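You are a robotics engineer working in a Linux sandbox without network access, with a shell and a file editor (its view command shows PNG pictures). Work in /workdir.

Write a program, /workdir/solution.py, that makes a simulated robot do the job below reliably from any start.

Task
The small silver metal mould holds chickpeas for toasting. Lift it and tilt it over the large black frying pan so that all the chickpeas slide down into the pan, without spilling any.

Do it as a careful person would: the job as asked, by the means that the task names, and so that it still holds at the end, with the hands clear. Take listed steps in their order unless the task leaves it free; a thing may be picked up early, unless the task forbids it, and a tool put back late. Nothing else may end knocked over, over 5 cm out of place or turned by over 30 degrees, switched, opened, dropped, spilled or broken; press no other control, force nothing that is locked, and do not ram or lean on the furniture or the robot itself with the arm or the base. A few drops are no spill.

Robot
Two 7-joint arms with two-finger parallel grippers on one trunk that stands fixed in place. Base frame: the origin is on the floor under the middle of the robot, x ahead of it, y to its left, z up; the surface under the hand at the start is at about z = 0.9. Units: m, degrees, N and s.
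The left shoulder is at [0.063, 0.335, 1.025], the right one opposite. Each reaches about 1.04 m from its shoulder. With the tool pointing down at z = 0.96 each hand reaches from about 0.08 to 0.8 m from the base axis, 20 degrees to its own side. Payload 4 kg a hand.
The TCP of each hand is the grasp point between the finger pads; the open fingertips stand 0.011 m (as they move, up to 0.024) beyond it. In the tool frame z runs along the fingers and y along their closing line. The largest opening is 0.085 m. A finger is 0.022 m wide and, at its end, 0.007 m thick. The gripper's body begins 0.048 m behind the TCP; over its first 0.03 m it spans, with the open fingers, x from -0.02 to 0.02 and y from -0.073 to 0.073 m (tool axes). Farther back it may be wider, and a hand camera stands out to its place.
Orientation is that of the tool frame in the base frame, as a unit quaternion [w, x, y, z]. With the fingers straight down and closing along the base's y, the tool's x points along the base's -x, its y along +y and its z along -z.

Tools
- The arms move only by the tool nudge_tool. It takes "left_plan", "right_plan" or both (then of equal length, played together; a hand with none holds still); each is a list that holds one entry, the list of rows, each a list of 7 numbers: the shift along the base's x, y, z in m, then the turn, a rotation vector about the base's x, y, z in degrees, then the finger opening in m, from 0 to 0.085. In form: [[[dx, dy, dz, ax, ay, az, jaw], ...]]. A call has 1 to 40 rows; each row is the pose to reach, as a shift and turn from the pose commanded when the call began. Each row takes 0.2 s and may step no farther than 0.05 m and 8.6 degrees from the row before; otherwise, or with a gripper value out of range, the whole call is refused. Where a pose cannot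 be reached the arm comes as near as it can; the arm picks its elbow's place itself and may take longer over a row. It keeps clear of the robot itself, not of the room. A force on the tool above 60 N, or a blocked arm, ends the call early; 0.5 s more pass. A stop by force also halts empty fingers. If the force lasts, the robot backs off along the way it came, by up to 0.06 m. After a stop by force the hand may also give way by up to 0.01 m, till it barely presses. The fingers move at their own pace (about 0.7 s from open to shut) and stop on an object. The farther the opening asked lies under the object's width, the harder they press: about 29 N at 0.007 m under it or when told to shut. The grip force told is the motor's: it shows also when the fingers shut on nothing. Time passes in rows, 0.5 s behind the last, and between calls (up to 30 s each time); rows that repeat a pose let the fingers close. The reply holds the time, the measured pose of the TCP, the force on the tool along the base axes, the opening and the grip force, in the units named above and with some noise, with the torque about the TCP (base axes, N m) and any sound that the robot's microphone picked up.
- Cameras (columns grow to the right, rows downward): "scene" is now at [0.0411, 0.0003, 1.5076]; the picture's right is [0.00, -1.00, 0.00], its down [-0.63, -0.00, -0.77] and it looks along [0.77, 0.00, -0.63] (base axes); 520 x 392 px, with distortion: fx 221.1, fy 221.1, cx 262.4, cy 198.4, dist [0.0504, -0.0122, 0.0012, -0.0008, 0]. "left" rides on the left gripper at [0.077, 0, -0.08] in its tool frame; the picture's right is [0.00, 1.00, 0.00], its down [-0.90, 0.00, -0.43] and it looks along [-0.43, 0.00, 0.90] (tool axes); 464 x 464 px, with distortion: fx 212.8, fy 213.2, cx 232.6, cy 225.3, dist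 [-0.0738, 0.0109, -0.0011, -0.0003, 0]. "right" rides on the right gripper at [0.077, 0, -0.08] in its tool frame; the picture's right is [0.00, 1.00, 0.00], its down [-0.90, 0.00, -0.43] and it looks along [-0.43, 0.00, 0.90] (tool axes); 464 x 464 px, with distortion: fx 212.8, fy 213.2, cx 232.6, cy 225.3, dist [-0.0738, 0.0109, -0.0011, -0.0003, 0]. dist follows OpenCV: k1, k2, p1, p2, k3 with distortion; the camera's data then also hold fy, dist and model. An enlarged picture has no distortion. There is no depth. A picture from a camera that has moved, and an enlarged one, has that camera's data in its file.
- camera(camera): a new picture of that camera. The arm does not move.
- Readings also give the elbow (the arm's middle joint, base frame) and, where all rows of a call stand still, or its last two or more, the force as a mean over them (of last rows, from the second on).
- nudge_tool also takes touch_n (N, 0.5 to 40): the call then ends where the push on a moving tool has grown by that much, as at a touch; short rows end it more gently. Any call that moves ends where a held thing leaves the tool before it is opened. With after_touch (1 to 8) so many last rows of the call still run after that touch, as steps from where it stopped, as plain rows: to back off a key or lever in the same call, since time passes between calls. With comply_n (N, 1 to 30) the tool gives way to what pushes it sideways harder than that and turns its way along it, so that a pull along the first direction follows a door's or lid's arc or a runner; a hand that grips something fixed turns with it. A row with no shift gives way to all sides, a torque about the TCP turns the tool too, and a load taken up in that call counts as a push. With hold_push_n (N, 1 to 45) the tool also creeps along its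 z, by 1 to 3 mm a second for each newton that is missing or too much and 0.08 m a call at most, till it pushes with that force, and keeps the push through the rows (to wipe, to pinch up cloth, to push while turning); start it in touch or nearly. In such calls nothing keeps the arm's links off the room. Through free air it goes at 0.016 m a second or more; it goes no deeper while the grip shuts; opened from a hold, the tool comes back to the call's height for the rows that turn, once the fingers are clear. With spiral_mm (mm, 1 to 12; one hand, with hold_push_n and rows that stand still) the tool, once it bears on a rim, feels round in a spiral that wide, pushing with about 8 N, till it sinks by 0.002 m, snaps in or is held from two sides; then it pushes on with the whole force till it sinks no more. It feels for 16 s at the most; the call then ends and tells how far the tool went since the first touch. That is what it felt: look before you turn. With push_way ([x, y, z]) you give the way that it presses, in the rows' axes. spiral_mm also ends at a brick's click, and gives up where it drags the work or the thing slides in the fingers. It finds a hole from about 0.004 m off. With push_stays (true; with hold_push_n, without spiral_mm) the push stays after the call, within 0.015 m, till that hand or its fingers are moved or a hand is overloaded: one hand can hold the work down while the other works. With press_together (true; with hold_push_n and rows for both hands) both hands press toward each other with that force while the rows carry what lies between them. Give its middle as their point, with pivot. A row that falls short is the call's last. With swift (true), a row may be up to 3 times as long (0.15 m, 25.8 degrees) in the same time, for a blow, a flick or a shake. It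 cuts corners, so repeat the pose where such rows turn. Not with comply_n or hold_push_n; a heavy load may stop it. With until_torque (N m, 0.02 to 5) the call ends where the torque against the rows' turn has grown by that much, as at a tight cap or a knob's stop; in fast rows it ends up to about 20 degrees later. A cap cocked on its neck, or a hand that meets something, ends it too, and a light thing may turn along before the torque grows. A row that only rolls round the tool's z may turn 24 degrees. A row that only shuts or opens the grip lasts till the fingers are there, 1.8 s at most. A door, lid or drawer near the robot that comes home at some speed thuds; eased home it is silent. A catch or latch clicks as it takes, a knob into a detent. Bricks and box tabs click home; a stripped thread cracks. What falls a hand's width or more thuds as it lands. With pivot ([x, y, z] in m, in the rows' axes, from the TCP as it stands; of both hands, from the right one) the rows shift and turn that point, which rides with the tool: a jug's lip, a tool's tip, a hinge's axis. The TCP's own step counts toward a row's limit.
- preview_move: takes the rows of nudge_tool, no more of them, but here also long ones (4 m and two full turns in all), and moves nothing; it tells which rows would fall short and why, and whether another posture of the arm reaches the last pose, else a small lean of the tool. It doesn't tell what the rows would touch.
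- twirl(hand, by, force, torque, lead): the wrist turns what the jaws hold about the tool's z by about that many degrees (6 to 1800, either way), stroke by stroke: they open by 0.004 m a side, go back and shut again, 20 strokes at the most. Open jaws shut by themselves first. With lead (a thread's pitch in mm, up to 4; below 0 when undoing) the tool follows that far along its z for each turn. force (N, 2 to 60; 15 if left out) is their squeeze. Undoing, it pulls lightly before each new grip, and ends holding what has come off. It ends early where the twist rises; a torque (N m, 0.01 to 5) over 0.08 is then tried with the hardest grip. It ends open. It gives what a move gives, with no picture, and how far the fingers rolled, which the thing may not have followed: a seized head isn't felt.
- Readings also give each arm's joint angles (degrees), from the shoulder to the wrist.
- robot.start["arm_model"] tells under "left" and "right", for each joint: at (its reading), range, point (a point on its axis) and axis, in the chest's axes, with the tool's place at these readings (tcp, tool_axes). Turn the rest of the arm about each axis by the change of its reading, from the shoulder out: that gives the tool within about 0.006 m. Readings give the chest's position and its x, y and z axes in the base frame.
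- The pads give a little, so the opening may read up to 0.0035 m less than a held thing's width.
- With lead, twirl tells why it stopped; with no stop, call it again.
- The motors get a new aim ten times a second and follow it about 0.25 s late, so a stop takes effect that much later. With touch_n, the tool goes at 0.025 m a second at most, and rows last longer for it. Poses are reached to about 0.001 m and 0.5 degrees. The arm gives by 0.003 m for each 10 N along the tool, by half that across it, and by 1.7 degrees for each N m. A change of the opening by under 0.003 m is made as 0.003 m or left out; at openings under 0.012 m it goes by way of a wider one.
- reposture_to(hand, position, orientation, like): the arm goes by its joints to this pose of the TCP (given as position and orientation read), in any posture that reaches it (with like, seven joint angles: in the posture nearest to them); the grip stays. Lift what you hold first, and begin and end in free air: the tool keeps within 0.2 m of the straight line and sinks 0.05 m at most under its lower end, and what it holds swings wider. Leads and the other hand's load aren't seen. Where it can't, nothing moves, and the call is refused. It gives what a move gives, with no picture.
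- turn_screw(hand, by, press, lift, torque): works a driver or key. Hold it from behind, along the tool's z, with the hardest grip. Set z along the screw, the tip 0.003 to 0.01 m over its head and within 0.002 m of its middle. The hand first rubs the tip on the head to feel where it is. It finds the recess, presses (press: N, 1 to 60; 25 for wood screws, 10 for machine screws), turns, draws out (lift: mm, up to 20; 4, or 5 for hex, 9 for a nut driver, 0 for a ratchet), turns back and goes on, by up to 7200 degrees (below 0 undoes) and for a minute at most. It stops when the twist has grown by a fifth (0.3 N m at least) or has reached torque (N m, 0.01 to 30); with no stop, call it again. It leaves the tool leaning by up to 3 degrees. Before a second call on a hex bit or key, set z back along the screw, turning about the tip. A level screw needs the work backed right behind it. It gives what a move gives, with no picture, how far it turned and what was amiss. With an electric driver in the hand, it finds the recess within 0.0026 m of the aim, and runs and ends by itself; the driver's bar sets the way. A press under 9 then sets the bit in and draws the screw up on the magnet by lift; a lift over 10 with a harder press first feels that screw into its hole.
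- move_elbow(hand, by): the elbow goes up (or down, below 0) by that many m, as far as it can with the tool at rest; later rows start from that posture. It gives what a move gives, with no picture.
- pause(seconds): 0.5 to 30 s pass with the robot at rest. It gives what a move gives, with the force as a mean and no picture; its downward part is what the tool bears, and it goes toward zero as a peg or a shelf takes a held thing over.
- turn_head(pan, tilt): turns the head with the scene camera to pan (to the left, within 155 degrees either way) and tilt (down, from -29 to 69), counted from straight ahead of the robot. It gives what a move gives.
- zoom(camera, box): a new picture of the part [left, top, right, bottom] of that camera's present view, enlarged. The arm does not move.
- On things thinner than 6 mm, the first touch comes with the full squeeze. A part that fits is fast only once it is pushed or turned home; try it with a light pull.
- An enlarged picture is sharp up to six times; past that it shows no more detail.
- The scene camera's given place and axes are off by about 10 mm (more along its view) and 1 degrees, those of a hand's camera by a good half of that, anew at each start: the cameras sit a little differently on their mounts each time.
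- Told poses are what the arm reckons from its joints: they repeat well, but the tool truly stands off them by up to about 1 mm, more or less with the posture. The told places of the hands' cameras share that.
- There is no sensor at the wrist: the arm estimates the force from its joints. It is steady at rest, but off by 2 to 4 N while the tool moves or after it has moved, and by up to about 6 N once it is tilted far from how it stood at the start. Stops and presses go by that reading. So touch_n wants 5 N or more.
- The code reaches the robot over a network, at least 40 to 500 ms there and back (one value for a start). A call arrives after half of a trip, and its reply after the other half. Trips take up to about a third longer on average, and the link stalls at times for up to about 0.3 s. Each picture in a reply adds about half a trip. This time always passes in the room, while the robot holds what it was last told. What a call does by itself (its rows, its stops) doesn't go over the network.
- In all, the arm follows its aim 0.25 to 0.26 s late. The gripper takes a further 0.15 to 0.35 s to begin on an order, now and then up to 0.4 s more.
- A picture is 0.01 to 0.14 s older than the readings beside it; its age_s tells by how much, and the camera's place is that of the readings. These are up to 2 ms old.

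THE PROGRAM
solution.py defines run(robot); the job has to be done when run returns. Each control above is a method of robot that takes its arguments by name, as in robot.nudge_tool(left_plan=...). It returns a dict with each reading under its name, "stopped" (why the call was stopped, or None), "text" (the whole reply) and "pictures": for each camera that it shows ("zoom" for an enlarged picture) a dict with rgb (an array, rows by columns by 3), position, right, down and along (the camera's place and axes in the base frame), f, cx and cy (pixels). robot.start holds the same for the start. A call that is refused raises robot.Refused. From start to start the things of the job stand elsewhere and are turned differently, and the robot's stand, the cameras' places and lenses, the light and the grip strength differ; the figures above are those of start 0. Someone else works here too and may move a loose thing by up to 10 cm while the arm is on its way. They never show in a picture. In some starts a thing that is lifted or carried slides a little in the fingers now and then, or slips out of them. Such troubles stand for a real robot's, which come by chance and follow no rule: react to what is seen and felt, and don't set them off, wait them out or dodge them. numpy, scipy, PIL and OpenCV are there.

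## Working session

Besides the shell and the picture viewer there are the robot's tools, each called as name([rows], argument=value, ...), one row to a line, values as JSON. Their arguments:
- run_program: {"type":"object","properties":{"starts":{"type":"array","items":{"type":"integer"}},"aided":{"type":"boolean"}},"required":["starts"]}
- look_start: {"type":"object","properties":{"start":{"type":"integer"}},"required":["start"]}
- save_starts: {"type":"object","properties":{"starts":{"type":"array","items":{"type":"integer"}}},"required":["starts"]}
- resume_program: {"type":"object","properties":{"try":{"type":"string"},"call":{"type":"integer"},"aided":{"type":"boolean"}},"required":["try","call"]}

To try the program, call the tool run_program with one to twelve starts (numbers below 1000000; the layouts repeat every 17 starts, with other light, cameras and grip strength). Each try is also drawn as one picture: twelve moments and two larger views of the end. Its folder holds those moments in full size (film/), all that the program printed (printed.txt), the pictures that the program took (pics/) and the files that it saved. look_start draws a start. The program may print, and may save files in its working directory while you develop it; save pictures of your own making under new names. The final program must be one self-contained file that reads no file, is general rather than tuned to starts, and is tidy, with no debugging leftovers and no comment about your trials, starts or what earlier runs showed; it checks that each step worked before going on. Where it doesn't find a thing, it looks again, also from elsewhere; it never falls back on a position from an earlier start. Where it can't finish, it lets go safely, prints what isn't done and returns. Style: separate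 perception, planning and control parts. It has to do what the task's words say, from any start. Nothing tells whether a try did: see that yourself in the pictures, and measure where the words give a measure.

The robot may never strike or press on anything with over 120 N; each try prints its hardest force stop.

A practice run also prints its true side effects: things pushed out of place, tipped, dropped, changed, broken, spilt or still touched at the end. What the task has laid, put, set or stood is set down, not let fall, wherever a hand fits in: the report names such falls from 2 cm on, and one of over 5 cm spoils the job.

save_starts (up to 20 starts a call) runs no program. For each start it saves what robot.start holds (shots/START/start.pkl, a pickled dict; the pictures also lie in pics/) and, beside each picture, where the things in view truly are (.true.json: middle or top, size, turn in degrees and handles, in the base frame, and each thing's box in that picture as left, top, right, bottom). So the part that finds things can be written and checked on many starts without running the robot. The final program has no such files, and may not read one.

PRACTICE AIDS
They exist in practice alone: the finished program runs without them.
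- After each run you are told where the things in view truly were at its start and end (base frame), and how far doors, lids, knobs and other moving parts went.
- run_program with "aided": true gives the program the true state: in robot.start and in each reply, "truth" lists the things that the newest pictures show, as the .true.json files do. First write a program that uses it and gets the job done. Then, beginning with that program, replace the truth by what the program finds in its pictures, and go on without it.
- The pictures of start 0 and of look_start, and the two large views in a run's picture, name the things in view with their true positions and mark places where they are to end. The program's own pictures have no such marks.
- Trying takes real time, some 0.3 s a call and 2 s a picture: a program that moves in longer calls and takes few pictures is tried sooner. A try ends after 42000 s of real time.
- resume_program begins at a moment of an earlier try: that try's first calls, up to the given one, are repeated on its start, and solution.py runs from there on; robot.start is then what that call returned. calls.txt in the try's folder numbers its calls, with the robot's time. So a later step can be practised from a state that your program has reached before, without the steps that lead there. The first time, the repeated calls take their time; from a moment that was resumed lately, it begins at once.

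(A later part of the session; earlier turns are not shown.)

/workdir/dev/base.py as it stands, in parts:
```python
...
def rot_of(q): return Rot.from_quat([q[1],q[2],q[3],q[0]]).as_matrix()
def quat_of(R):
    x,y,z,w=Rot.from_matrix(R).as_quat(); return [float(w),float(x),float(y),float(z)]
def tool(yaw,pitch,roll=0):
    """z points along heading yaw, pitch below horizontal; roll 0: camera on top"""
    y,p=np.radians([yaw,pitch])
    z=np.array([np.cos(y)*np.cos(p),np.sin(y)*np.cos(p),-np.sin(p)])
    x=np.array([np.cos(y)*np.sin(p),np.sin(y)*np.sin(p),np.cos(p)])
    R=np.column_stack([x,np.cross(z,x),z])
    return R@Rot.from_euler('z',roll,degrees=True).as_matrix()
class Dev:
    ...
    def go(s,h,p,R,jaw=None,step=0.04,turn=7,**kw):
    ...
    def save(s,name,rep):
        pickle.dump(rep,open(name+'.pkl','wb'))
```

```bash
cd /workdir; ls -R runs/002_start0 | head -70; cat runs/002_start0/calls.txt; cut -c1-1500 runs/002_start0/printed.txt | head -90
```

```text
runs/002_start0:
calls.txt
film
film.png
m0.pkl
m0z.pkl
m1.pkl
m1z.pkl
p0.pkl
pics
printed.txt
s0.pkl
s0z.pkl
s1.pkl
solution.py

runs/002_start0/film:
00_0s.png
01_0s.png
02_6s.png
03_6s.png
04_10s.png
05_10s.png
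06_16s.png
07_16s.png
08_18s.png
09_18s.png
10_18s.png
11_18s.png

runs/002_start0/pics:
000_left.json
000_left.png
000_right.json
000_right.png
000_scene.json
000_scene.png
002_left.json
002_left.png
003_zoom.json
003_zoom.png
006_right.json
006_right.png
009_scene.json
009_scene.png
010_zoom.json
010_zoom.png
014_left.json
014_left.png
015_zoom.json
015_zoom.png
016_scene.json
016_scene.png
1 2.2 s nudge_tool
2 2.6 s camera
3 3.1 s zoom
4 5.8 s nudge_tool
5 6.1 s camera
6 6.6 s preview_move
7 9.4 s nudge_tool
8 9.7 s camera
9 10.3 s zoom
10 11.9 s turn_head
11 16.4 s reposture_to
12 16.7 s camera
13 17.2 s zoom
14 17.6 s camera
{'flan mould': {'name': 'flan mould', 'centre': [0.452, 0.338, 0.924], 'size': [0.076, 0.066, 0.049], 'yaw': -121.0, 'tilt': 0, 'foot_top_z': [0.9, 0.949]}, 'large frying pan': {'name': 'large frying pan', 'centre': [0.837, -0.283, 0.951], 'size': [0.496, 0.296, 0.091], 'yaw': -98.0, 'tilt': 0, 'foot_top_z': [0.905, 0.996], 'handles': [[0.813, -0.452, 0.973]]}, 'dishwasher delay button': {'name': 'dishwasher delay button', 'centre': [0.388, 0.176, 0.783], 'handles': [[0.386, 0.176, 0.783]], 'moves': 'slides', 'axis': [1.0, 0.0, 0.0], 'now': -0.0, 'shut_open': [0.0, 0.002]}, 'dishwasher half load button': {'name': 'dishwasher half load button', 'centre': [0.388, 0.139, 0.783], 'handles': [[0.386, 0.139, 0.783]], 'moves': 'slides', 'axis': [1.0, 0.0, 0.0], 'now': -0.0, 'shut_open': [0.0, 0.002]}, 'oven function knob': {'name': 'oven function knob', 'centre': [0.412, -0.223, 0.8], 'handles': [[0.408, -0.223, 0.8]], 'moves': 'turns', 'axis': [1.0, 0.0, 0.0], 'pivot': [0.422, -0.223, 0.8], 'now': 0.0, 'shut_open': [0.0, 180.0]}, 'dishwasher start button': {'name': 'dishwasher start button', 'centre': [0.388, 0.041, 0.783], 'handles': [[0.386, 0.041,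 0.783]], 'moves': 'slides', 'axis': [1.0, 0.0, 0.0], 'now': -0.0, 'shut_open': [0.0, 0.002]}}
go left [0.482 0.338 1.044] [0.482, 0.3377, 1.0438] [-16.2, 17.6, -20.4, 87.1, 6.1, 76.5, 175.4] None
time_s: 2.2
left_position: [0.482, 0.3377, 1.0438]
left_orientation: [-0.001, 0.001, 1.0, -0.001]
left_ft_force: [-1.8, 0.2, -1.3]
left_torque: [-0.13, -0.29, 0.0]
left_finger_gap: 0.0853
left_gripper_force: 0.1
left_joint angles: [-16.2, 17.6, -20.4, 87.1, 6.1, 76.5, 175.4]
left_elbow: [0.1779, 0.3701, 1.427]
right_position: [0.3631, -0.0983, 1.2066]
right_orientation: [0.0, 0.0, 1.0, 0.001]
right_ft_force: [0.6, 0.8, -0.2]
right_torque: [-0.13, 0.12, 0.01]
right_finger_gap: 0.0853
right_gripper_force: 0.0
right_joint angles: [32.5, 10.7, -6.2, 65.0, 1.1, 104.3, 141.7]
right_elbow: [0.1282, -0.293, 1.4381]
left joints allow a turn about the tool's z of: [0.0, -360.0]
chest position: [0.0001, 0.0001, 1.0247]
chest axes: [[1.0, 0.0, 0.0], [0.0, 1.0, 0.0], [0.0, 0.0, 1.0]]
head pan, tilt: [0.2, 39.3]
[]
taken
2.83 times; it has an f, cx and cy of its own {'position': array([0.4052, 0.3373, 1.1248]), 'right': array([ 4.0e-04,  1.0e+00, -1.5e-03]), 'down': array([9.029e-01, 3.000e-04, 4.297e-01]), 'along': array([ 0.4297, -0.0015, -0.9029]), 'f': 602.8, 'cx': 239.5, 'cy': 217.6, 'age_s': 0.028}
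go right [ 0.651 -0.233  1.201] [0.6515, -0.2333, 1.2018] [-3.6, 20.0, -20.1, 62.1, 8.9, 69.2, 175.3] None
{'stopped': None, 'text': 'left hand would fall short: row 1 (row 1: joint 4 at its end (1 is at the shoulder); short by 0.504 m and 0.0 degrees; no clear posture reaches the last pose from here)', 'left hand would fall short': 'row 1 (row 1: joint 4 at its end (1 is at the shoulder); short by 0.504 m and 0.0 degrees; no clear posture reaches the last pose from here)', 'truth': [{'name': 'flan mould', 'centre': [0.452, 0.338, 0.924], 'size': [0.076, 0.066, 0.049], 'yaw': -121.0, 'tilt': 0, 'foot_top_z': [0.9, 0.949]}, {'name': 'large frying pan', 'centre': [0.837, -0.283, 0.951], 'size': [0.496, 0.296, 0.091], 'yaw': -98.0, 'tilt': 0, 'foot_top_z': [0.905, 0.996], 'handles': [[0.813, -0.452, 0.973]]}, {'name': 'dishwasher quick button', 'centre': [0.388, 0.373, 0.783], 'handles': [[0.386, 0.373, 0.783]], 'moves': 'slides', 'axis': [1.0, 0.0, 0.0], 'now': -0.0, 'shut_open': [0.0, 0.002]}, {'name': 'dishwasher intensive button', 'centre': [0.388, 0.405, 0.783], 'handles': [[0.386, 0.405, 0.783]], 'moves': 'slides', 'axis': [1.0, 0.0, 0.0], 'now': -0.0, 'shut_open': [0.0, 0.002]}, {'name': 'dishwasher auto button', 'centre': [0.388, 0.437, 0.783], 'handles': [[0.386, 0.437, 0.783]], 'moves': 'slides', 'axis': [1.0, 0.0, 0.0], 'now': -0.0, 'shut_open': [0.0, 0.002]}, {'name': 'dishwasher eco button', 'centre': [0.388, 0.469, 0.783], 'handles': [[0.386, 0.469, 0.783]], 'moves': 'slides', 'axis': [1.0, 0.0, 0.0], 'now': -0.0, 'shut_open': [0.0, 0.002]}, {'name': 'dishwasher delay b
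go right [ 0.35 -0.55  1.25] [0.3875, -0.5099, 1.2434] [-76.1, 32.0, -101.6, 59.6, 37.4, 117.1, 175.5] None
time_s: 11.9
left_position: [0.4816, 0.3378, 1.0438]
left_orientation: [0.0, 0.0, 1.0, 0.0]
left_ft_force: [-0.7, 0.7, -0.4]
left_torque: [-0.15, -0.14, 0.06]
left_finger_gap: 0.0853
left_gripper_force: 0.0
left_joint angles: [-16.0, 17.4, -20.1, 87.3, 6.1, 76.3, 175.3]
left_elbow: [0.178, 0.3699, 1.4272]
right_position: [0.3877, -0.5098, 1.2432]
right_orientation: [0.036, -0.011, 0.999, 0.003]
right_ft_force: [2.0, 1.3, 0.3]
right_torque: [-0.02, 0.29, 0.05]
right_finger_gap: 0.0853
right_gripper_force: 0.1
right_joint angles: [-75.8, 32.0, -101.4, 59.5, 37.5, 117.2, 175.6]
right_elbow: [0.101, -0.5439, 1.385]
chest position: [0.0001, 0.0001, 1.0247]
chest axes: [[1.0, 0.0, 0.0], [0.0, 1.0, 0.0], [0.0, 0.0, 1.0]]
head pan, tilt: [-11.9, 35.0]
[]
time_s: 16.4
left_position: [0.372, 0.3879, 1.044]
left_orientation: [0.12, 0.857, -0.231, 0.444]
left_ft_force: [-1.8, -0.2, -1.8]
left_torque: [-0.22, -0.34, 0.19]
left_finger_gap: 0.0853
left_gripper_force: 0.0
left_joint angles: [-53.9, -2.4, 9.3, 137.5, -61.4, 67.7, 130.4]
left_elbow: [0.0462, 0.3201, 1.4451]
right_position: [0.3877, -0.5098, 1.2432]
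right_orientation: [0.036, -0.011, 0.999, 0.003]
right_ft_force: [0.7, -0.6, 0.5]
right_torque: [0.24, 0.11, 0.04]
right_finger_gap: 0.0853
right_gripper_force: 0.0
right_joint angles: [-75.8, 32.0, -101.4, 59.5, 37.5, 117.2, 175.6]
right_elbow: [0.101, -0.5439, 1.385]
chest position: [0.0001, 0.0001, 1.0247]
chest axes: [[1.0, 0.0, 0.0], [0.0, 1.0, 0.0], [0.0, 0.0, 1.0]]
head pan, tilt: [-11.9, 35.0]
```

View /workdir/runs/002_start0/film.png

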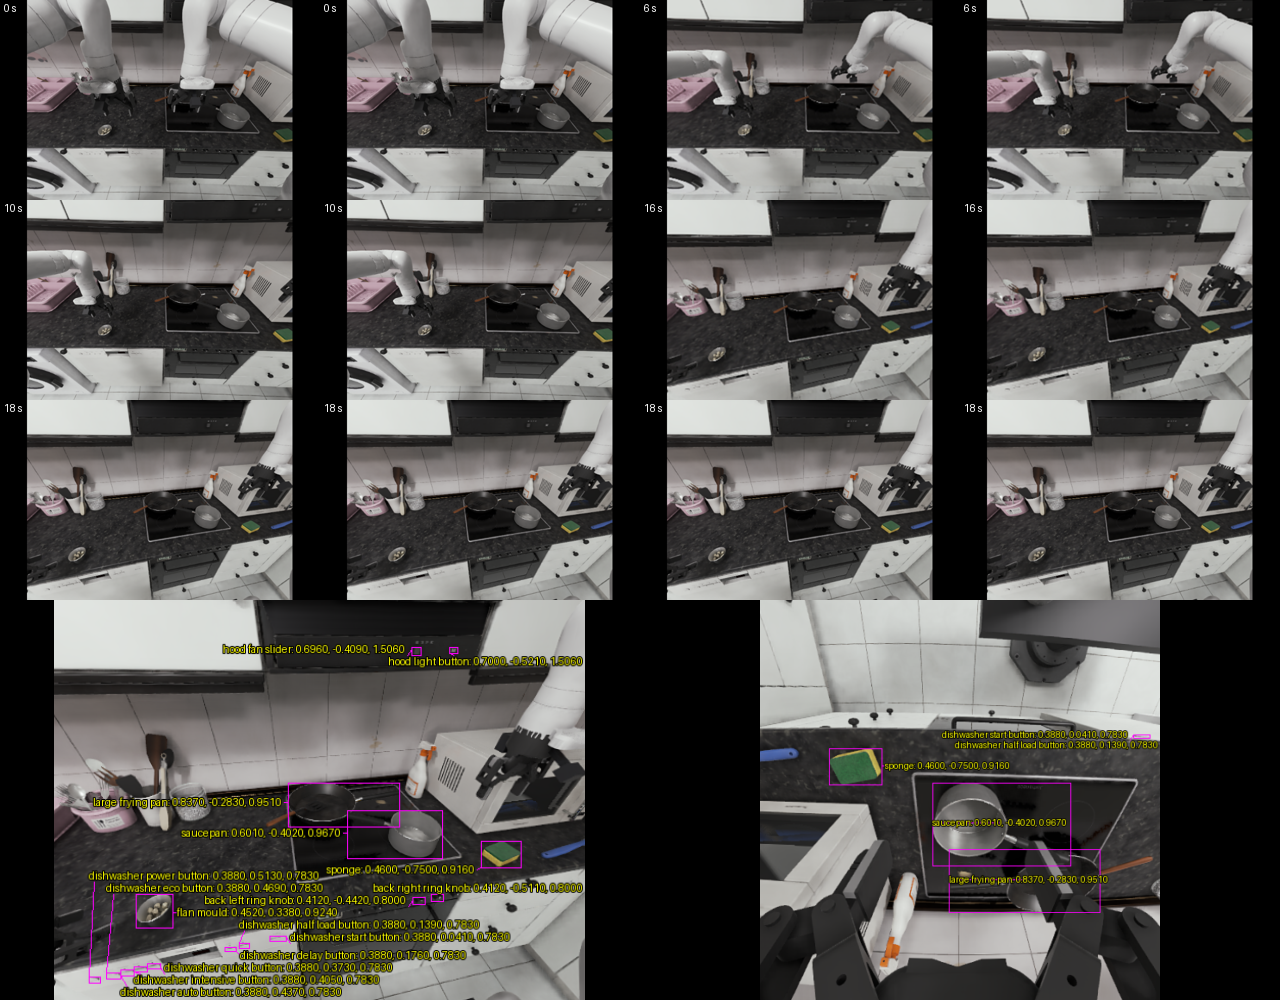

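```bash
cd /workdir; cat > dev/sheet.py <<'EOF'
import sys
from PIL import Image, ImageDraw
def sheet(out,files,cols=3,size=500):
    rows=(len(files)+cols-1)//cols
    W=Image.new('RGB',(cols*size,rows*size))
    for i,f in enumerate(files):
        im=Image.open(f).convert('RGB'); k=size/max(im.size)
        im=im.resize((int(im.width*k),int(im.height*k)),Image.LANCZOS)
        ImageDraw.Draw(im).text((3,3),'/'.join(f.split('/')[-3::2]),fill=(255,255,0))
        W.paste(im,((i%cols)*size,(i//cols)*size))
    W.save(out)
if __name__=='__main__':
    sheet(sys.argv[1],sys.argv[4:],int(sys.argv[2]),int(sys.argv[3]))
EOF
P=runs/002_start0/pics; python3 dev/sheet.py /tmp/a.png 3 560 $P/002_left.png $P/003_zoom.png $P/006_right.png $P/010_zoom.png $P/014_left.png $P/015_zoom.png
```

```text
(no output)
```

View /tmp/a.png

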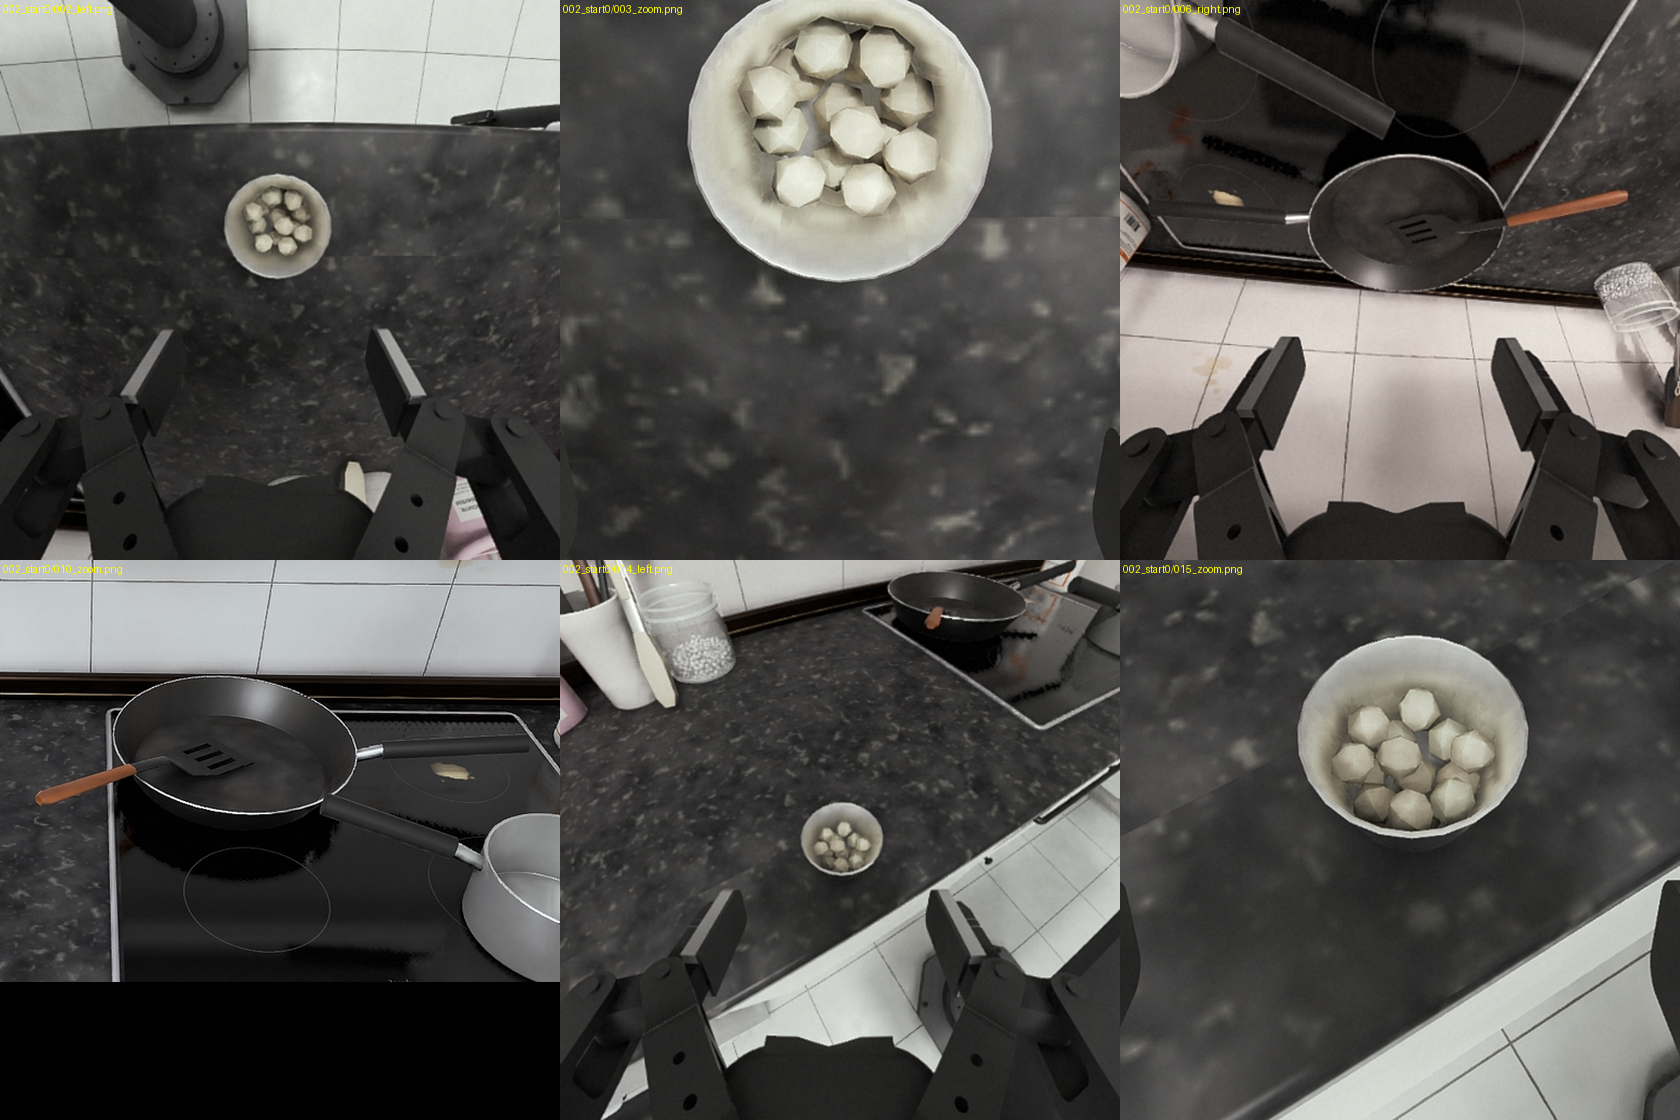

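```bash
cd /workdir; cat > dev/geo.py <<'EOF'
import numpy as np, json, cv2, pickle
from PIL import Image
def load(path):
    c=json.load(open(path[:-4]+'.json')); c['rgb']=np.array(Image.open(path).convert('RGB'))
    for k in('position','right','down','along'): c[k]=np.array(c[k])
    return c
def KD(c):
    return np.array([[c['f'],0,c['cx']],[0,c.get('fy',c['f']),c['cy']],[0,0,1.]]), np.array(c.get('dist',np.zeros(5)),float)
def rays(c,uv):
    K,D=KD(c); n=cv2.undistortPoints(np.array(uv,float).reshape(-1,1,2),K,D).reshape(-1,2)
    return n[:,:1]*c['right']+n[:,1:]*c['down']+c['along']
def proj(c,P):
    K,D=KD(c); Q=(np.array(P,float).reshape(-1,3)-c['position'])@np.array([c['right'],c['down'],c['along']]).T
    return cv2.projectPoints(Q,np.zeros(3),np.zeros(3),K,D)[0].reshape(-1,2)
def onplane(c,uv,z):
    r=rays(c,uv); return c['position']+r*((z-c['position'][2])/r[:,2:])
def tri(obs):
    A=np.zeros((3,3));b=np.zeros(3)
    for c,uv in obs:
        r=rays(c,[uv])[0]; r/=np.linalg.norm(r); M=np.eye(3)-np.outer(r,r); A+=M;b+=M@c['position']
    return np.linalg.solve(A,b)
EOF
cat > /tmp/m.py <<'EOF'
import sys; sys.path.insert(0,'/workdir/dev')
from geo import *
from scipy.optimize import least_squares
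P='/workdir/runs/002_start0/pics/'
R=load(P+'006_right.png'); S=load(P+'010_zoom.png'); L=load(P+'014_left.png'); Z=load(P+'003_zoom.png'); Z2=load(P+'015_zoom.png')
print(S['rgb'].shape)
k=464/560; ks=S['rgb'].shape[1]/560
r=lambda x,y:((x-1120)*k,y*k); s=lambda x,y:(x*ks,(y-560)*ks); l=lambda x,y:((x-560)*k,(y-560)*k)
print('spat tip',tri([(R,r(1626,197)),(S,s(38,798)),(L,l(931,626))]))
print('spat ferrule',tri([(R,r(1508,220)),(S,s(134,769)),(L,l(938,607))]))
print('sauce tip',tri([(R,r(1389,126)),(S,s(325,804))]))
print('pan handle tip',tri([(R,r(1152,208)),(S,s(527,743))]))
def circ(obs,x0):
    def f(x): return np.concatenate([np.linalg.norm(onplane(c,uv,x[2])[:,:2]-x[:2],axis=1)-x[3] for c,uv in obs])
    o=least_squares(f,x0); return o.x.round(4),np.abs(o.fun).max()
print('pan',circ([(R,[r(1308,222),r(1505,222),r(1407,155),r(1407,291)]),(S,[s(113,730),s(357,754),s(222,676),s(275,813)]),(L,[l(888,590),l(1027,604),l(940,572),l(970,620)])],[.85,-.18,.96,.14]))
z=lambda x,y:((x-560)*k,y*k); z2=lambda x,y:((x-1120)*k,(y-560)*k)
print('mould',circ([(Z,[z(689,130),z(992,130),z(841,281),z(765,0),z(918,0)]),(Z2,[z2(1298,735),z2(1528,735),z2(1413,635),z2(1413,840)])],[.45,.33,.95,.037]))
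C=load('/workdir/shots/0/pics/000_scene.png')
print('rack',onplane(C,[(42,218),(0,219),(98,170)],0.92))
print('counter edge',onplane(C,[(100,289),(400,287)],0.9),'back',onplane(C,[(230,168)],0.9))
EOF
python3 /tmp/m.py; grep -o "{'name': '[a-z ]*', 'centre': [^}]*'size'[^}]*}" runs/002_start0/printed.txt | sort -u; python3 - <<'EOF'
import pickle,glob
seen={}
for f in glob.glob('/workdir/runs/002_start0/*.pkl'):
    for t in pickle.load(open(f,'rb')).get('truth',[]): seen[t['name']]=t
for n,t in seen.items():
    if 'dishw' not in n: print(n,t['centre'],t.get('size'),t.get('foot_top_z'))
EOF
```

```text
(392, 520, 3)
spat tip [0.68293948 0.0484316  0.98684269]
spat ferrule [ 0.77063402 -0.05782544  0.96370096]
sauce tip [ 0.65230421 -0.24430983  1.00460261]
pan handle tip [ 0.80607985 -0.53131032  0.97879697]
pan (array([ 0.8537, -0.1886,  0.9504,  0.1519]), np.float64(0.013918140558942332))
mould (array([0.4632, 0.3341, 0.9207, 0.0431]), np.float64(0.002393148511200288))
rack [[0.64497749 0.80940625 0.92      ]
 [0.64072437 0.95171385 0.92      ]
 [0.97533644 0.79866424 0.92      ]]
counter edge [[ 0.37742318  0.46161369  0.9       ]
 [ 0.38396146 -0.39387317  0.9       ]] back [[1.03331102 0.17184703 0.9       ]]
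{'name': 'flan mould', 'centre': [0.452, 0.338, 0.924], 'size': [0.076, 0.066, 0.049], 'yaw': -121.0, 'tilt': 0, 'foot_top_z': [0.9, 0.949]}
{'name': 'kitchen tongs', 'centre': [0.904, 0.432, 1.02], 'size': [0.275, 0.034, 0.018], 'yaw': 167.0, 'tilt': 60, 'foot_top_z': [0.897, 1.144]}
{'name': 'large frying pan', 'centre': [0.837, -0.283, 0.951], 'size': [0.496, 0.296, 0.091], 'yaw': -98.0, 'tilt': 0, 'foot_top_z': [0.905, 0.996], 'handles': [[0.813, -0.452, 0.973]]}
{'name': 'saucepan', 'centre': [0.601, -0.402, 0.967], 'size': [0.332, 0.166, 0.124], 'yaw': 75.0, 'tilt': 0, 'foot_top_z': [0.905, 1.029], 'handles': [[0.627, -0.305, 1.006]]}
{'name': 'slotted turner', 'centre': [0.785, -0.075, 0.951], 'size': [0.33, 0.076, 0.03], 'yaw': -49.0, 'tilt': 10, 'foot_top_z': [0.909, 0.994]}
flan mould [0.452, 0.338, 0.924] [0.076, 0.066, 0.049] [0.9, 0.949]
large frying pan [0.837, -0.283, 0.951] [0.496, 0.296, 0.091] [0.905, 0.996]
saucepan [0.601, -0.402, 0.967] [0.332, 0.166, 0.124] [0.905, 1.029]
hood light button [0.7, -0.521, 1.506] None None
sponge [0.46, -0.75, 0.916] None None
hood fan slider [0.696, -0.409, 1.506] None None
back right ring knob [0.412, -0.511, 0.8] None None
back left ring knob [0.412, -0.442, 0.8] None None
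tongs arm [0.876, 0.439, 0.996] None None
kitchen tongs [0.904, 0.432, 1.02] [0.275, 0.034, 0.018] [0.897, 1.144]
oven function knob [0.412, -0.223, 0.8] None None
hood visor [0.757, -0.321, 1.495] None None
slotted turner [0.785, -0.075, 0.951] [0.33, 0.076, 0.03] [0.909, 0.994]
grease filter flap [0.86, -0.321, 1.473] None None
```

```bash
cd /workdir; cat > dev/kin.py <<'EOF'
class Kin:
    def __init__(s,start,h):
        m=start['arm_model'][h]; A=np.array(start['chest axes']).T; c=np.array(start['chest position'])
        s.at=np.array(m['at']); s.lim=np.array(m['range'])
        s.pt=np.array(m['point'])@A.T+c; s.ax=np.array(m['axis'])@A.T; s.ax/=np.linalg.norm(s.ax,axis=1)[:,None]
        s.tcp=A@m['tcp']+c; s.R=A@np.array(m['tool_axes']).T
    def fk(s,q):
        R=np.eye(3);t=np.zeros(3);P=[];W=[]
        Rs=Rot.from_rotvec(s.ax*np.radians(np.array(q)-s.at)[:,None]).as_matrix()
        for i in range(7):
            P.append(R@s.pt[i]+t);W.append(R@s.ax[i])
            t=t+R@(s.pt[i]-Rs[i]@s.pt[i]);R=R@Rs[i]
        return R@s.tcp+t,R@s.R,np.array(P),np.array(W)
    def ik(s,p,R,q0,rest=None,it=80):
        q=np.array(q0,float)
        for _ in range(it):
            x,Rx,P,W=s.fk(q)
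            e=np.r_[p-x,0.3*Rot.from_matrix(R@Rx.T).as_rotvec()]
            J=np.vstack([np.cross(W,x-P).T,0.3*W.T]); Ji=J.T@np.linalg.inv(J@J.T+1e-4*np.eye(6))
            dq=Ji@e
            if rest is not None: dq+=(np.eye(7)-Ji@J)@(np.array([0,0,.2,0,0,0,0])*np.radians(rest-q))
            dq*=min(1,0.3/np.abs(dq).max())
            q=np.clip(q+np.degrees(dq),s.lim[:,0],s.lim[:,1])
        return q,np.linalg.norm(e)
EOF
cat dev/base.py dev/kin.py > /tmp/k.py; cat >> /tmp/k.py <<'EOF'
st=pickle.load(open('/workdir/shots/0/start.pkl','rb'))
K=Kin(st,'left'); np.set_printoptions(precision=3,suppress=True,linewidth=150)
print(K.fk([-53.9,-2.4,9.3,137.5,-61.4,67.7,130.4])[:3])
sh=K.pt[1]
for m in [(.452,.338),(.481,.423),(.33,.142),(.396,.364),(.492,-.028),(.756,.235),(.61,.135),(.79,-.2)]:
    m=np.array([*m,.935]); az=np.degrees(np.arctan2(*(m-sh)[1::-1]))
    for d in range(20,120,5):
        R=tool(az-d,15); w=m-0.31*R[:,2]
        if np.linalg.norm(w-sh)>.33: break
    aw=np.degrees(np.arctan2(*(w-sh)[1::-1]))
    q,e=K.ik(m,R,[-aw,20,0,120,80,-70,-70],rest=np.zeros(7))
    print(m,'head',round(az-d),'wrist',w,q.round(),round(e,4),K.fk(q)[2][3])
EOF
python3 /tmp/k.py
```

```text
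(array([0.372, 0.388, 1.044]), array([[ 0.498, -0.501,  0.708],
       [-0.288, -0.866, -0.409],
       [ 0.818, -0.   , -0.576]]), array([[0.06 , 0.33 , 0.896],
       [0.056, 0.333, 1.025],
       [0.045, 0.33 , 1.235],
       [0.046, 0.32 , 1.445],
       [0.119, 0.448, 1.297],
       [0.153, 0.514, 1.222],
       [0.272, 0.446, 1.126]]))
[0.452 0.338 0.935] head -60 wrist [0.3   0.596 1.015] [-48.  45.   0. 124. 110. -79. -11.] 0.0 [0.254 0.554 1.323]
[0.481 0.423 0.935] head -43 wrist [0.262 0.628 1.015] [-56.  45.   0. 124. 102. -77. -12.] 0.0 [0.222 0.579 1.323]
[0.33  0.142 0.935] head -101 wrist [0.386 0.436 1.015] [-18.  44.   0. 127. 121. -79.  -8.] 0.0 [0.338 0.426 1.326]
[0.396 0.364 0.935] head -60 wrist [0.246 0.623 1.015] [-58.  44.   0. 126. 120. -80.  -9.] 0.0 [0.213 0.582 1.325]
[ 0.492 -0.028  0.935] head -70 wrist [0.391 0.254 1.015] [ 13.  44.   0. 127.  60. -71.  -8.] 0.0 [0.347 0.27  1.326]
[0.756 0.235 0.935] head -28 wrist [0.492 0.376 1.015] [ -6.  48.   0. 109.  41. -57. -15.] 0.0 [0.371 0.37  1.305]
[0.61  0.135 0.935] head -45 wrist [0.398 0.347 1.015] [ -3.  44.   0. 127.  50. -69.  -7.] 0.0 [0.353 0.351 1.326]
[ 0.79  -0.2    0.935] head -56 wrist [0.624 0.049 1.015] [ 26.  65.   0.  63.  58. -35. -44.] 0.0 [0.403 0.166 1.205]
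```

```bash
cd /workdir; cat dev/base.py dev/kin.py > solution.py; cat >> solution.py <<'EOF'
def path(d,h,poses,jaw=None,**kw):
    p0,R0=d.cmd[h]
    if jaw is not None: d.jaw[h]=jaw
    rows=[[*map(float,p-p0),*map(float,Rot.from_matrix(R@R0.T).as_rotvec(degrees=True)),d.jaw[h]] for p,R in poses]
    print(d.r.preview_move(**{h+'_plan':[rows]})['text'])
    d.last=d.r.nudge_tool(**{h+'_plan':[rows]},**kw); d.cmd[h]=poses[-1]
    L=d.last; print('path',np.round(poses[-1][0],3),L[h+'_position'],round(np.degrees(Rot.from_matrix(poses[-1][1]@rot_of(L[h+'_orientation']).T).magnitude()),1),L[h+'_joint angles'],L[h+'_finger_gap'],L[h+'_ft_force'],L['stopped'],L['time_s'])
def pour_R(head,al,phi,th):
    R0=tool(0,al); dvec=np.array([np.cos(np.radians(phi)),-np.sin(np.radians(phi)),0])
    M=Rot.from_rotvec(np.cross([0,0,1],dvec)*np.radians(th)).as_matrix(); z=(M@R0)[:,2]
    return Rot.from_euler('z',np.radians(head)-np.arctan2(z[1],z[0])).as_matrix()@M@R0
def run(robot):
    d=Dev(robot); K=Kin(robot.start,'left')
    T={t['name']:t for t in robot.start['truth']}
    m=np.array(T['flan mould']['centre']); pan=np.array(T['large frying pan']['centre'])+[0.015,0.098,0]
    al=15; m[2]=0.934
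    sh=K.pt[1]; az=np.degrees(np.arctan2(*(m-sh)[1::-1]))
    for dd in range(20,120,5):
        R=tool(az-dd,al); w=m-0.31*R[:,2]
        if np.linalg.norm(w-sh)>.33: break
    aw=np.degrees(np.arctan2(*(w-sh)[1::-1]))
    hd=np.r_[R[:2,2],0]; hd/=np.linalg.norm(hd)
    pre=m-0.07*hd+[0,0,0.12]
    q,e=K.ik(pre,R,[-aw,20,0,120,80,-70,-70],rest=np.zeros(7)); print(q.round(),e)
    # observer
    po=np.array([0.42,-0.12,1.08]); Ro=tool(80,25)
    r=robot.reposture_to(hand='right',position=[0.40,-0.25,1.2],orientation=quat_of(tool(60,35))); print(r['right_joint angles'])
    d.cmd['right']=(np.array([0.40,-0.25,1.2]),tool(60,35))
    r=robot.reposture_to(hand='left',position=list(map(float,pre)),orientation=quat_of(R),like=list(map(float,q))); print(r['left_joint angles'],r['time_s'])
    d.cmd['left']=(pre,R)
    r=robot.camera(camera='left')
    T={t['name']:t for t in r['truth']}; m[:2]=T['flan mould']['centre'][:2]; print(m)
    d.go('left',m-0.075*hd+[0,0,0.01],R,step=0.025)
    robot.camera(camera='left')
    d.go('left',m,R,step=0.015)
    robot.camera(camera='left'); robot.camera(camera='right')
    path(d,'left',[(m,R)]*2,jaw=0.05)
    print(d.last['text'])
    robot.camera(camera='left'); robot.zoom(camera='right',box=[150,120,350,320])
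    d.go('left',m+[0,0,0.11],R,step=0.015)
    robot.camera(camera='left'); robot.zoom(camera='right',box=[130,80,330,280])
    d.go('right',[0.5,-0.5,1.15],tool(45,25))
    head=np.degrees(np.arctan2(*(pan-sh)[1::-1]))
    c=pan-0.045*np.array([np.cos(np.radians(head)),np.sin(np.radians(head)),0]); c[2]=1.045
    d.go('left',c,tool(head,al),step=0.03,turn=4)
    robot.camera(camera='left'); robot.camera(camera='right')
    for a,b in[(0,50),(50,80),(80,100),(100,115),(115,130)]:
        path(d,'left',[(np.r_[c[:2],np.interp(t,[0,60,100],[1.045,1.03,1.015])],pour_R(head,al,50,t)) for t in np.linspace(a,b,9)[1:]])
        robot.camera(camera='left'); robot.zoom(camera='right',box=[130,100,330,300])
    path(d,'left',[(np.r_[c[:2],np.interp(t,[0,60,100],[1.045,1.03,1.015])],pour_R(head,al,50,t)) for t in np.linspace(130,0,25)[1:]])
    robot.camera(camera='left')
    d.go('left',m+[0,0,0.11],R,step=0.04,turn=5)
    d.go('left',m,R,step=0.015)
    path(d,'left',[(m,R)]*2,jaw=0.085)
    d.go('left',m-0.075*hd+[0,0,0.01],R,step=0.025)
    d.go('left',pre,R)
    robot.camera(camera='left'); robot.camera(camera='right');robot.zoom(camera='scene',box=[240,140,400,240])
EOF
```

```text
(no output)
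```

run_program(starts=[0], aided=true)

```text
start 0: the program ran to its end; ended at 76 s after 51 calls; force stops 0; side effects: none; picture: runs/003_start0/film.png
truly, at the start (base frame, m): flan mould middle [0.452, 0.338, 0.924], turned -121.0 degrees; large frying pan middle [0.837, -0.283, 0.951], turned -98.0 degrees; dishwasher delay button middle [0.388, 0.176, 0.783], slid to -0.0 (shut 0.0, open 0.002); dishwasher half load button middle [0.388, 0.139, 0.783], slid to -0.0 (shut 0.0, open 0.002); oven function knob middle [0.412, -0.223, 0.8], turned to 0.0 degrees (shut 0.0, open 180.0); dishwasher start button middle [0.388, 0.041, 0.783], slid to -0.0 (shut 0.0, open 0.002)
truly, at the end (base frame, m): flan mould middle [0.453, 0.337, 0.924], turned -119.0 degrees; large frying pan middle [0.837, -0.283, 0.951], turned -98.0 degrees; saucepan middle [0.601, -0.402, 0.967], turned 75.0 degrees; dishwasher intensive button middle [0.388, 0.405, 0.783], slid to -0.0 (shut 0.0, open 0.002); dishwasher quick button middle [0.388, 0.373, 0.783], slid to -0.0 (shut 0.0, open 0.002); dishwasher auto button middle [0.388, 0.437, 0.783], slid to -0.0 (shut 0.0, open 0.002); dishwasher eco button middle [0.388, 0.469, 0.783], slid to -0.0 (shut 0.0, open 0.002); dishwasher power button middle [0.388, 0.513, 0.783], slid to -0.0 (shut 0.0, open 0.002); sponge middle [0.46, -0.75, 0.916]; dishwasher delay button middle [0.388, 0.176, 0.783], slid to -0.0 (shut 0.0, open 0.002); back right ring knob middle [0.412, -0.511, 0.8], turned to 0.0 degrees (shut 0.0, open 240.0); back left ring knob middle [0.412, -0.442, 0.8], turned to 0.0 degrees (shut 0.0, open 240.0); front right ring knob middle [0.412, -0.58, 0.8], turned to 0.0 degrees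 (shut 0.0, open 240.0); dishwasher half load button middle [0.388, 0.139, 0.783], slid to -0.0 (shut 0.0, open 0.002); front left ring knob middle [0.412, -0.373, 0.8], turned to 0.0 degrees (shut 0.0, open 240.0); spray bottle trigger middle [0.863, -0.675, 1.125], turned to -0.0 degrees (shut 0.0, open 20.0)
truly, parts that move: dishwasher delay button slides from 0 (shut) to 2 (open) mm: -0 at the start, -0 to -0 on the way, -0 at the end; dishwasher half load button slides from 0 (shut) to 2 (open) mm: -0 at the start, -0 to -0 on the way, -0 at the end; oven function knob turns from 0 (shut) to 180 (open) degrees: 0 at the start, 0 to 0 on the way, 0 at the end; dishwasher start button slides from 0 (shut) to 2 (open) mm: -0 at the start, -0 to -0 on the way, -0 at the end; oven temperature knob turns from 0 (shut) to 275 (open) degrees: 0 at the start, 0 to 0 on the way, 0 at the end; front left ring knob turns from 0 (shut) to 240 (open) degrees: 0 at the start, 0 to 0 on the way, 0 at the end; back left ring knob turns from 0 (shut) to 240 (open) degrees: 0 at the start, 0 to 0 on the way, 0 at the end; dishwasher intensive button slides from 0 (shut) to 2 (open) mm: -0 at the start, -0 to -0 on the way, -0 at the end
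rce: 28.6
left_joint angles: [-50.7, 45.3, -3.5, 123.9, 110.6, -76.4, -11.4]
left_elbow: [0.2449, 0.564, 1.3211]
right_position: [0.4002, -0.25, 1.2002]
right_orientation: [-0.23, 0.766, 0.446, 0.401]
right_ft_force: [1.9, 1.0, 1.9]
right_mean force: [1.86, 1.17, 1.95]
right_torque: [-0.16, 0.11, 0.11]
right_finger_gap: 0.0853
right_gripper_force: 0.1
right_joint angles: [5.8, -9.8, 32.7, 109.9, -50.7, 79.7, 97.3]
right_elbow: [-0.0071, -0.3431, 1.44]
left joints allow a turn about the tool's z of: [250.0, -170.0]
chest position: [0.0001, 0.0001, 1.0247]
chest axes: [[1.0, 0.0, 0.0], [0.0, 1.0, 0.0], [0.0, 0.0, 1.0]]
head pan, tilt: [0.2, 39.3]
go left [0.452 0.338 1.044] [0.4518, 0.3375, 1.0444] [-51.1, 28.4, -4.1, 121.4, 112.9, -83.9, -29.5] None
go right [ 0.5  -0.5   1.15] [0.4993, -0.5007, 1.1493] [-27.3, 25.3, 43.3, 94.8, -72.8, 104.8, 124.3] None
go left [ 0.814 -0.16   1.045] [0.8147, -0.1605, 1.0446] [32.6, 51.8, -0.2, 68.8, 2.7, -15.7, -2.3] None
every row is in reach
path [ 0.814 -0.16   1.032] [0.8135, -0.1612, 1.0325] 0.2 [27.4, 57.3, -18.6, 38.6, 22.4, 35.8, 40.6] 0.0653 [-1.5, 0.4, -0.5] None 39.4
every row is in reach
path [ 0.814 -0.16   1.022] [0.8147, -0.1611, 1.0243] 0.4 [26.1, 59.3, -25.0, 36.3, 29.8, 38.9, 78.4] 0.0653 [-1.3, 0.7, -2.7] None 43.2
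every row is in reach
path [ 0.814 -0.16   1.015] [0.8144, -0.1607, 1.0147] 0.2 [24.3, 56.3, -23.2, 50.1, 39.1, 22.6, 90.6] 0.0653 [-0.6, -1.0, -1.0] None 47.7
every row is in reach
path [ 0.814 -0.16   1.015] [0.8142, -0.1601, 1.0152] 0.2 [28.9, 53.2, -8.8, 60.3, 47.5, 5.2, 87.7] 0.0653 [-2.6, -1.1, -0.5] None 51.4
every row is in reach
path [ 0.814 -0.16   1.015] [0.8144, -0.1607, 1.0153] 0.2 [45.5, 55.1, 26.7, 68.9, 33.6, -18.2, 89.8] 0.0653 [-1.5, 1.0, -1.2] None 55.3
every row is in reach
path [ 0.814 -0.16   1.045] [0.8145, -0.1607, 1.0449] 0.4 [34.7, 51.8, 3.9, 69.0, 6.1, -16.2, -8.3] 0.0653 [-2.0, -0.7, -1.3] None 62.4
go left [0.452 0.338 1.044] [0.4519, 0.3377, 1.0449] [-46.1, 28.0, 2.6, 121.5, 112.0, -86.7, -28.4] None
go left [0.452 0.338 0.934] [0.4524, 0.3378, 0.9337] [-46.6, 44.9, 1.9, 124.0, 109.4, -79.8, -10.2] None
every row is in reach
path [0.452 0.338 0.934] [0.4523, 0.3376, 0.9337] 0.3 [-46.6, 44.9, 1.9, 124.0, 109.4, -79.7, -10.2] 0.0853 [-1.5, 0.3, 1.0] None 71.5
go left [0.414 0.403 0.944] [0.4136, 0.4025, 0.9439] [-54.6, 44.4, 5.8, 118.8, 119.5, -86.7, -12.8] None
go left [0.417 0.398 1.054] [0.416, 0.3976, 1.0543] [-53.6, 28.7, 5.9, 116.3, 120.1, -94.6, -29.2] None
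```

```bash
cd /workdir; P=runs/003_start0/pics; ls $P/*.png | wc -l; F=($(ls $P/*.png | tail -n +4)); python3 dev/sheet.py /tmp/a.png 4 420 ${F[@]:0:12};  python3 dev/sheet.py /tmp/b.png 4 420 ${F[@]:12:12}; head -22 runs/003_start0/printed.txt
```

```text
27
[-58.  29.   0. 116. 121. -92. -31.] 9.19989705087031e-11
[5.8, -9.8, 32.8, 109.9, -50.7, 79.7, 97.3]
[-57.6, 29.3, 0.5, 116.1, 120.7, -92.6, -30.2] 15.5
[0.452 0.338 0.934]
go left [0.414 0.403 0.944] [0.4137, 0.4029, 0.9435] [-58.2, 44.9, 0.8, 118.5, 120.6, -84.1, -14.5] None
go left [0.452 0.338 0.934] [0.452, 0.3381, 0.9342] [-50.6, 45.3, -3.5, 123.8, 110.6, -76.4, -11.6] None
every row is in reach
path [0.452 0.338 0.934] [0.4518, 0.3381, 0.9341] 0.2 [-50.7, 45.3, -3.5, 123.9, 110.6, -76.4, -11.4] 0.0653 [-1.1, 0.6, 0.0] None 23.3
time_s: 23.3
left_position: [0.4518, 0.3381, 0.9341]
left_orientation: [0.302, 0.688, -0.393, 0.53]
left_ft_force: [-1.1, 0.6, 0.0]
left_mean force: [-1.04, 0.99, -0.03]
left_torque: [-0.06, 0.07, 0.22]
left_finger_gap: 0.0653
left_gripper_force: 28.6
left_joint angles: [-50.7, 45.3, -3.5, 123.9, 110.6, -76.4, -11.4]
left_elbow: [0.2449, 0.564, 1.3211]
right_position: [0.4002, -0.25, 1.2002]
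right_orientation: [-0.23, 0.766, 0.446, 0.401]
right_ft_force: [1.9, 1.0, 1.9]
right_mean force: [1.86, 1.17, 1.95]
```

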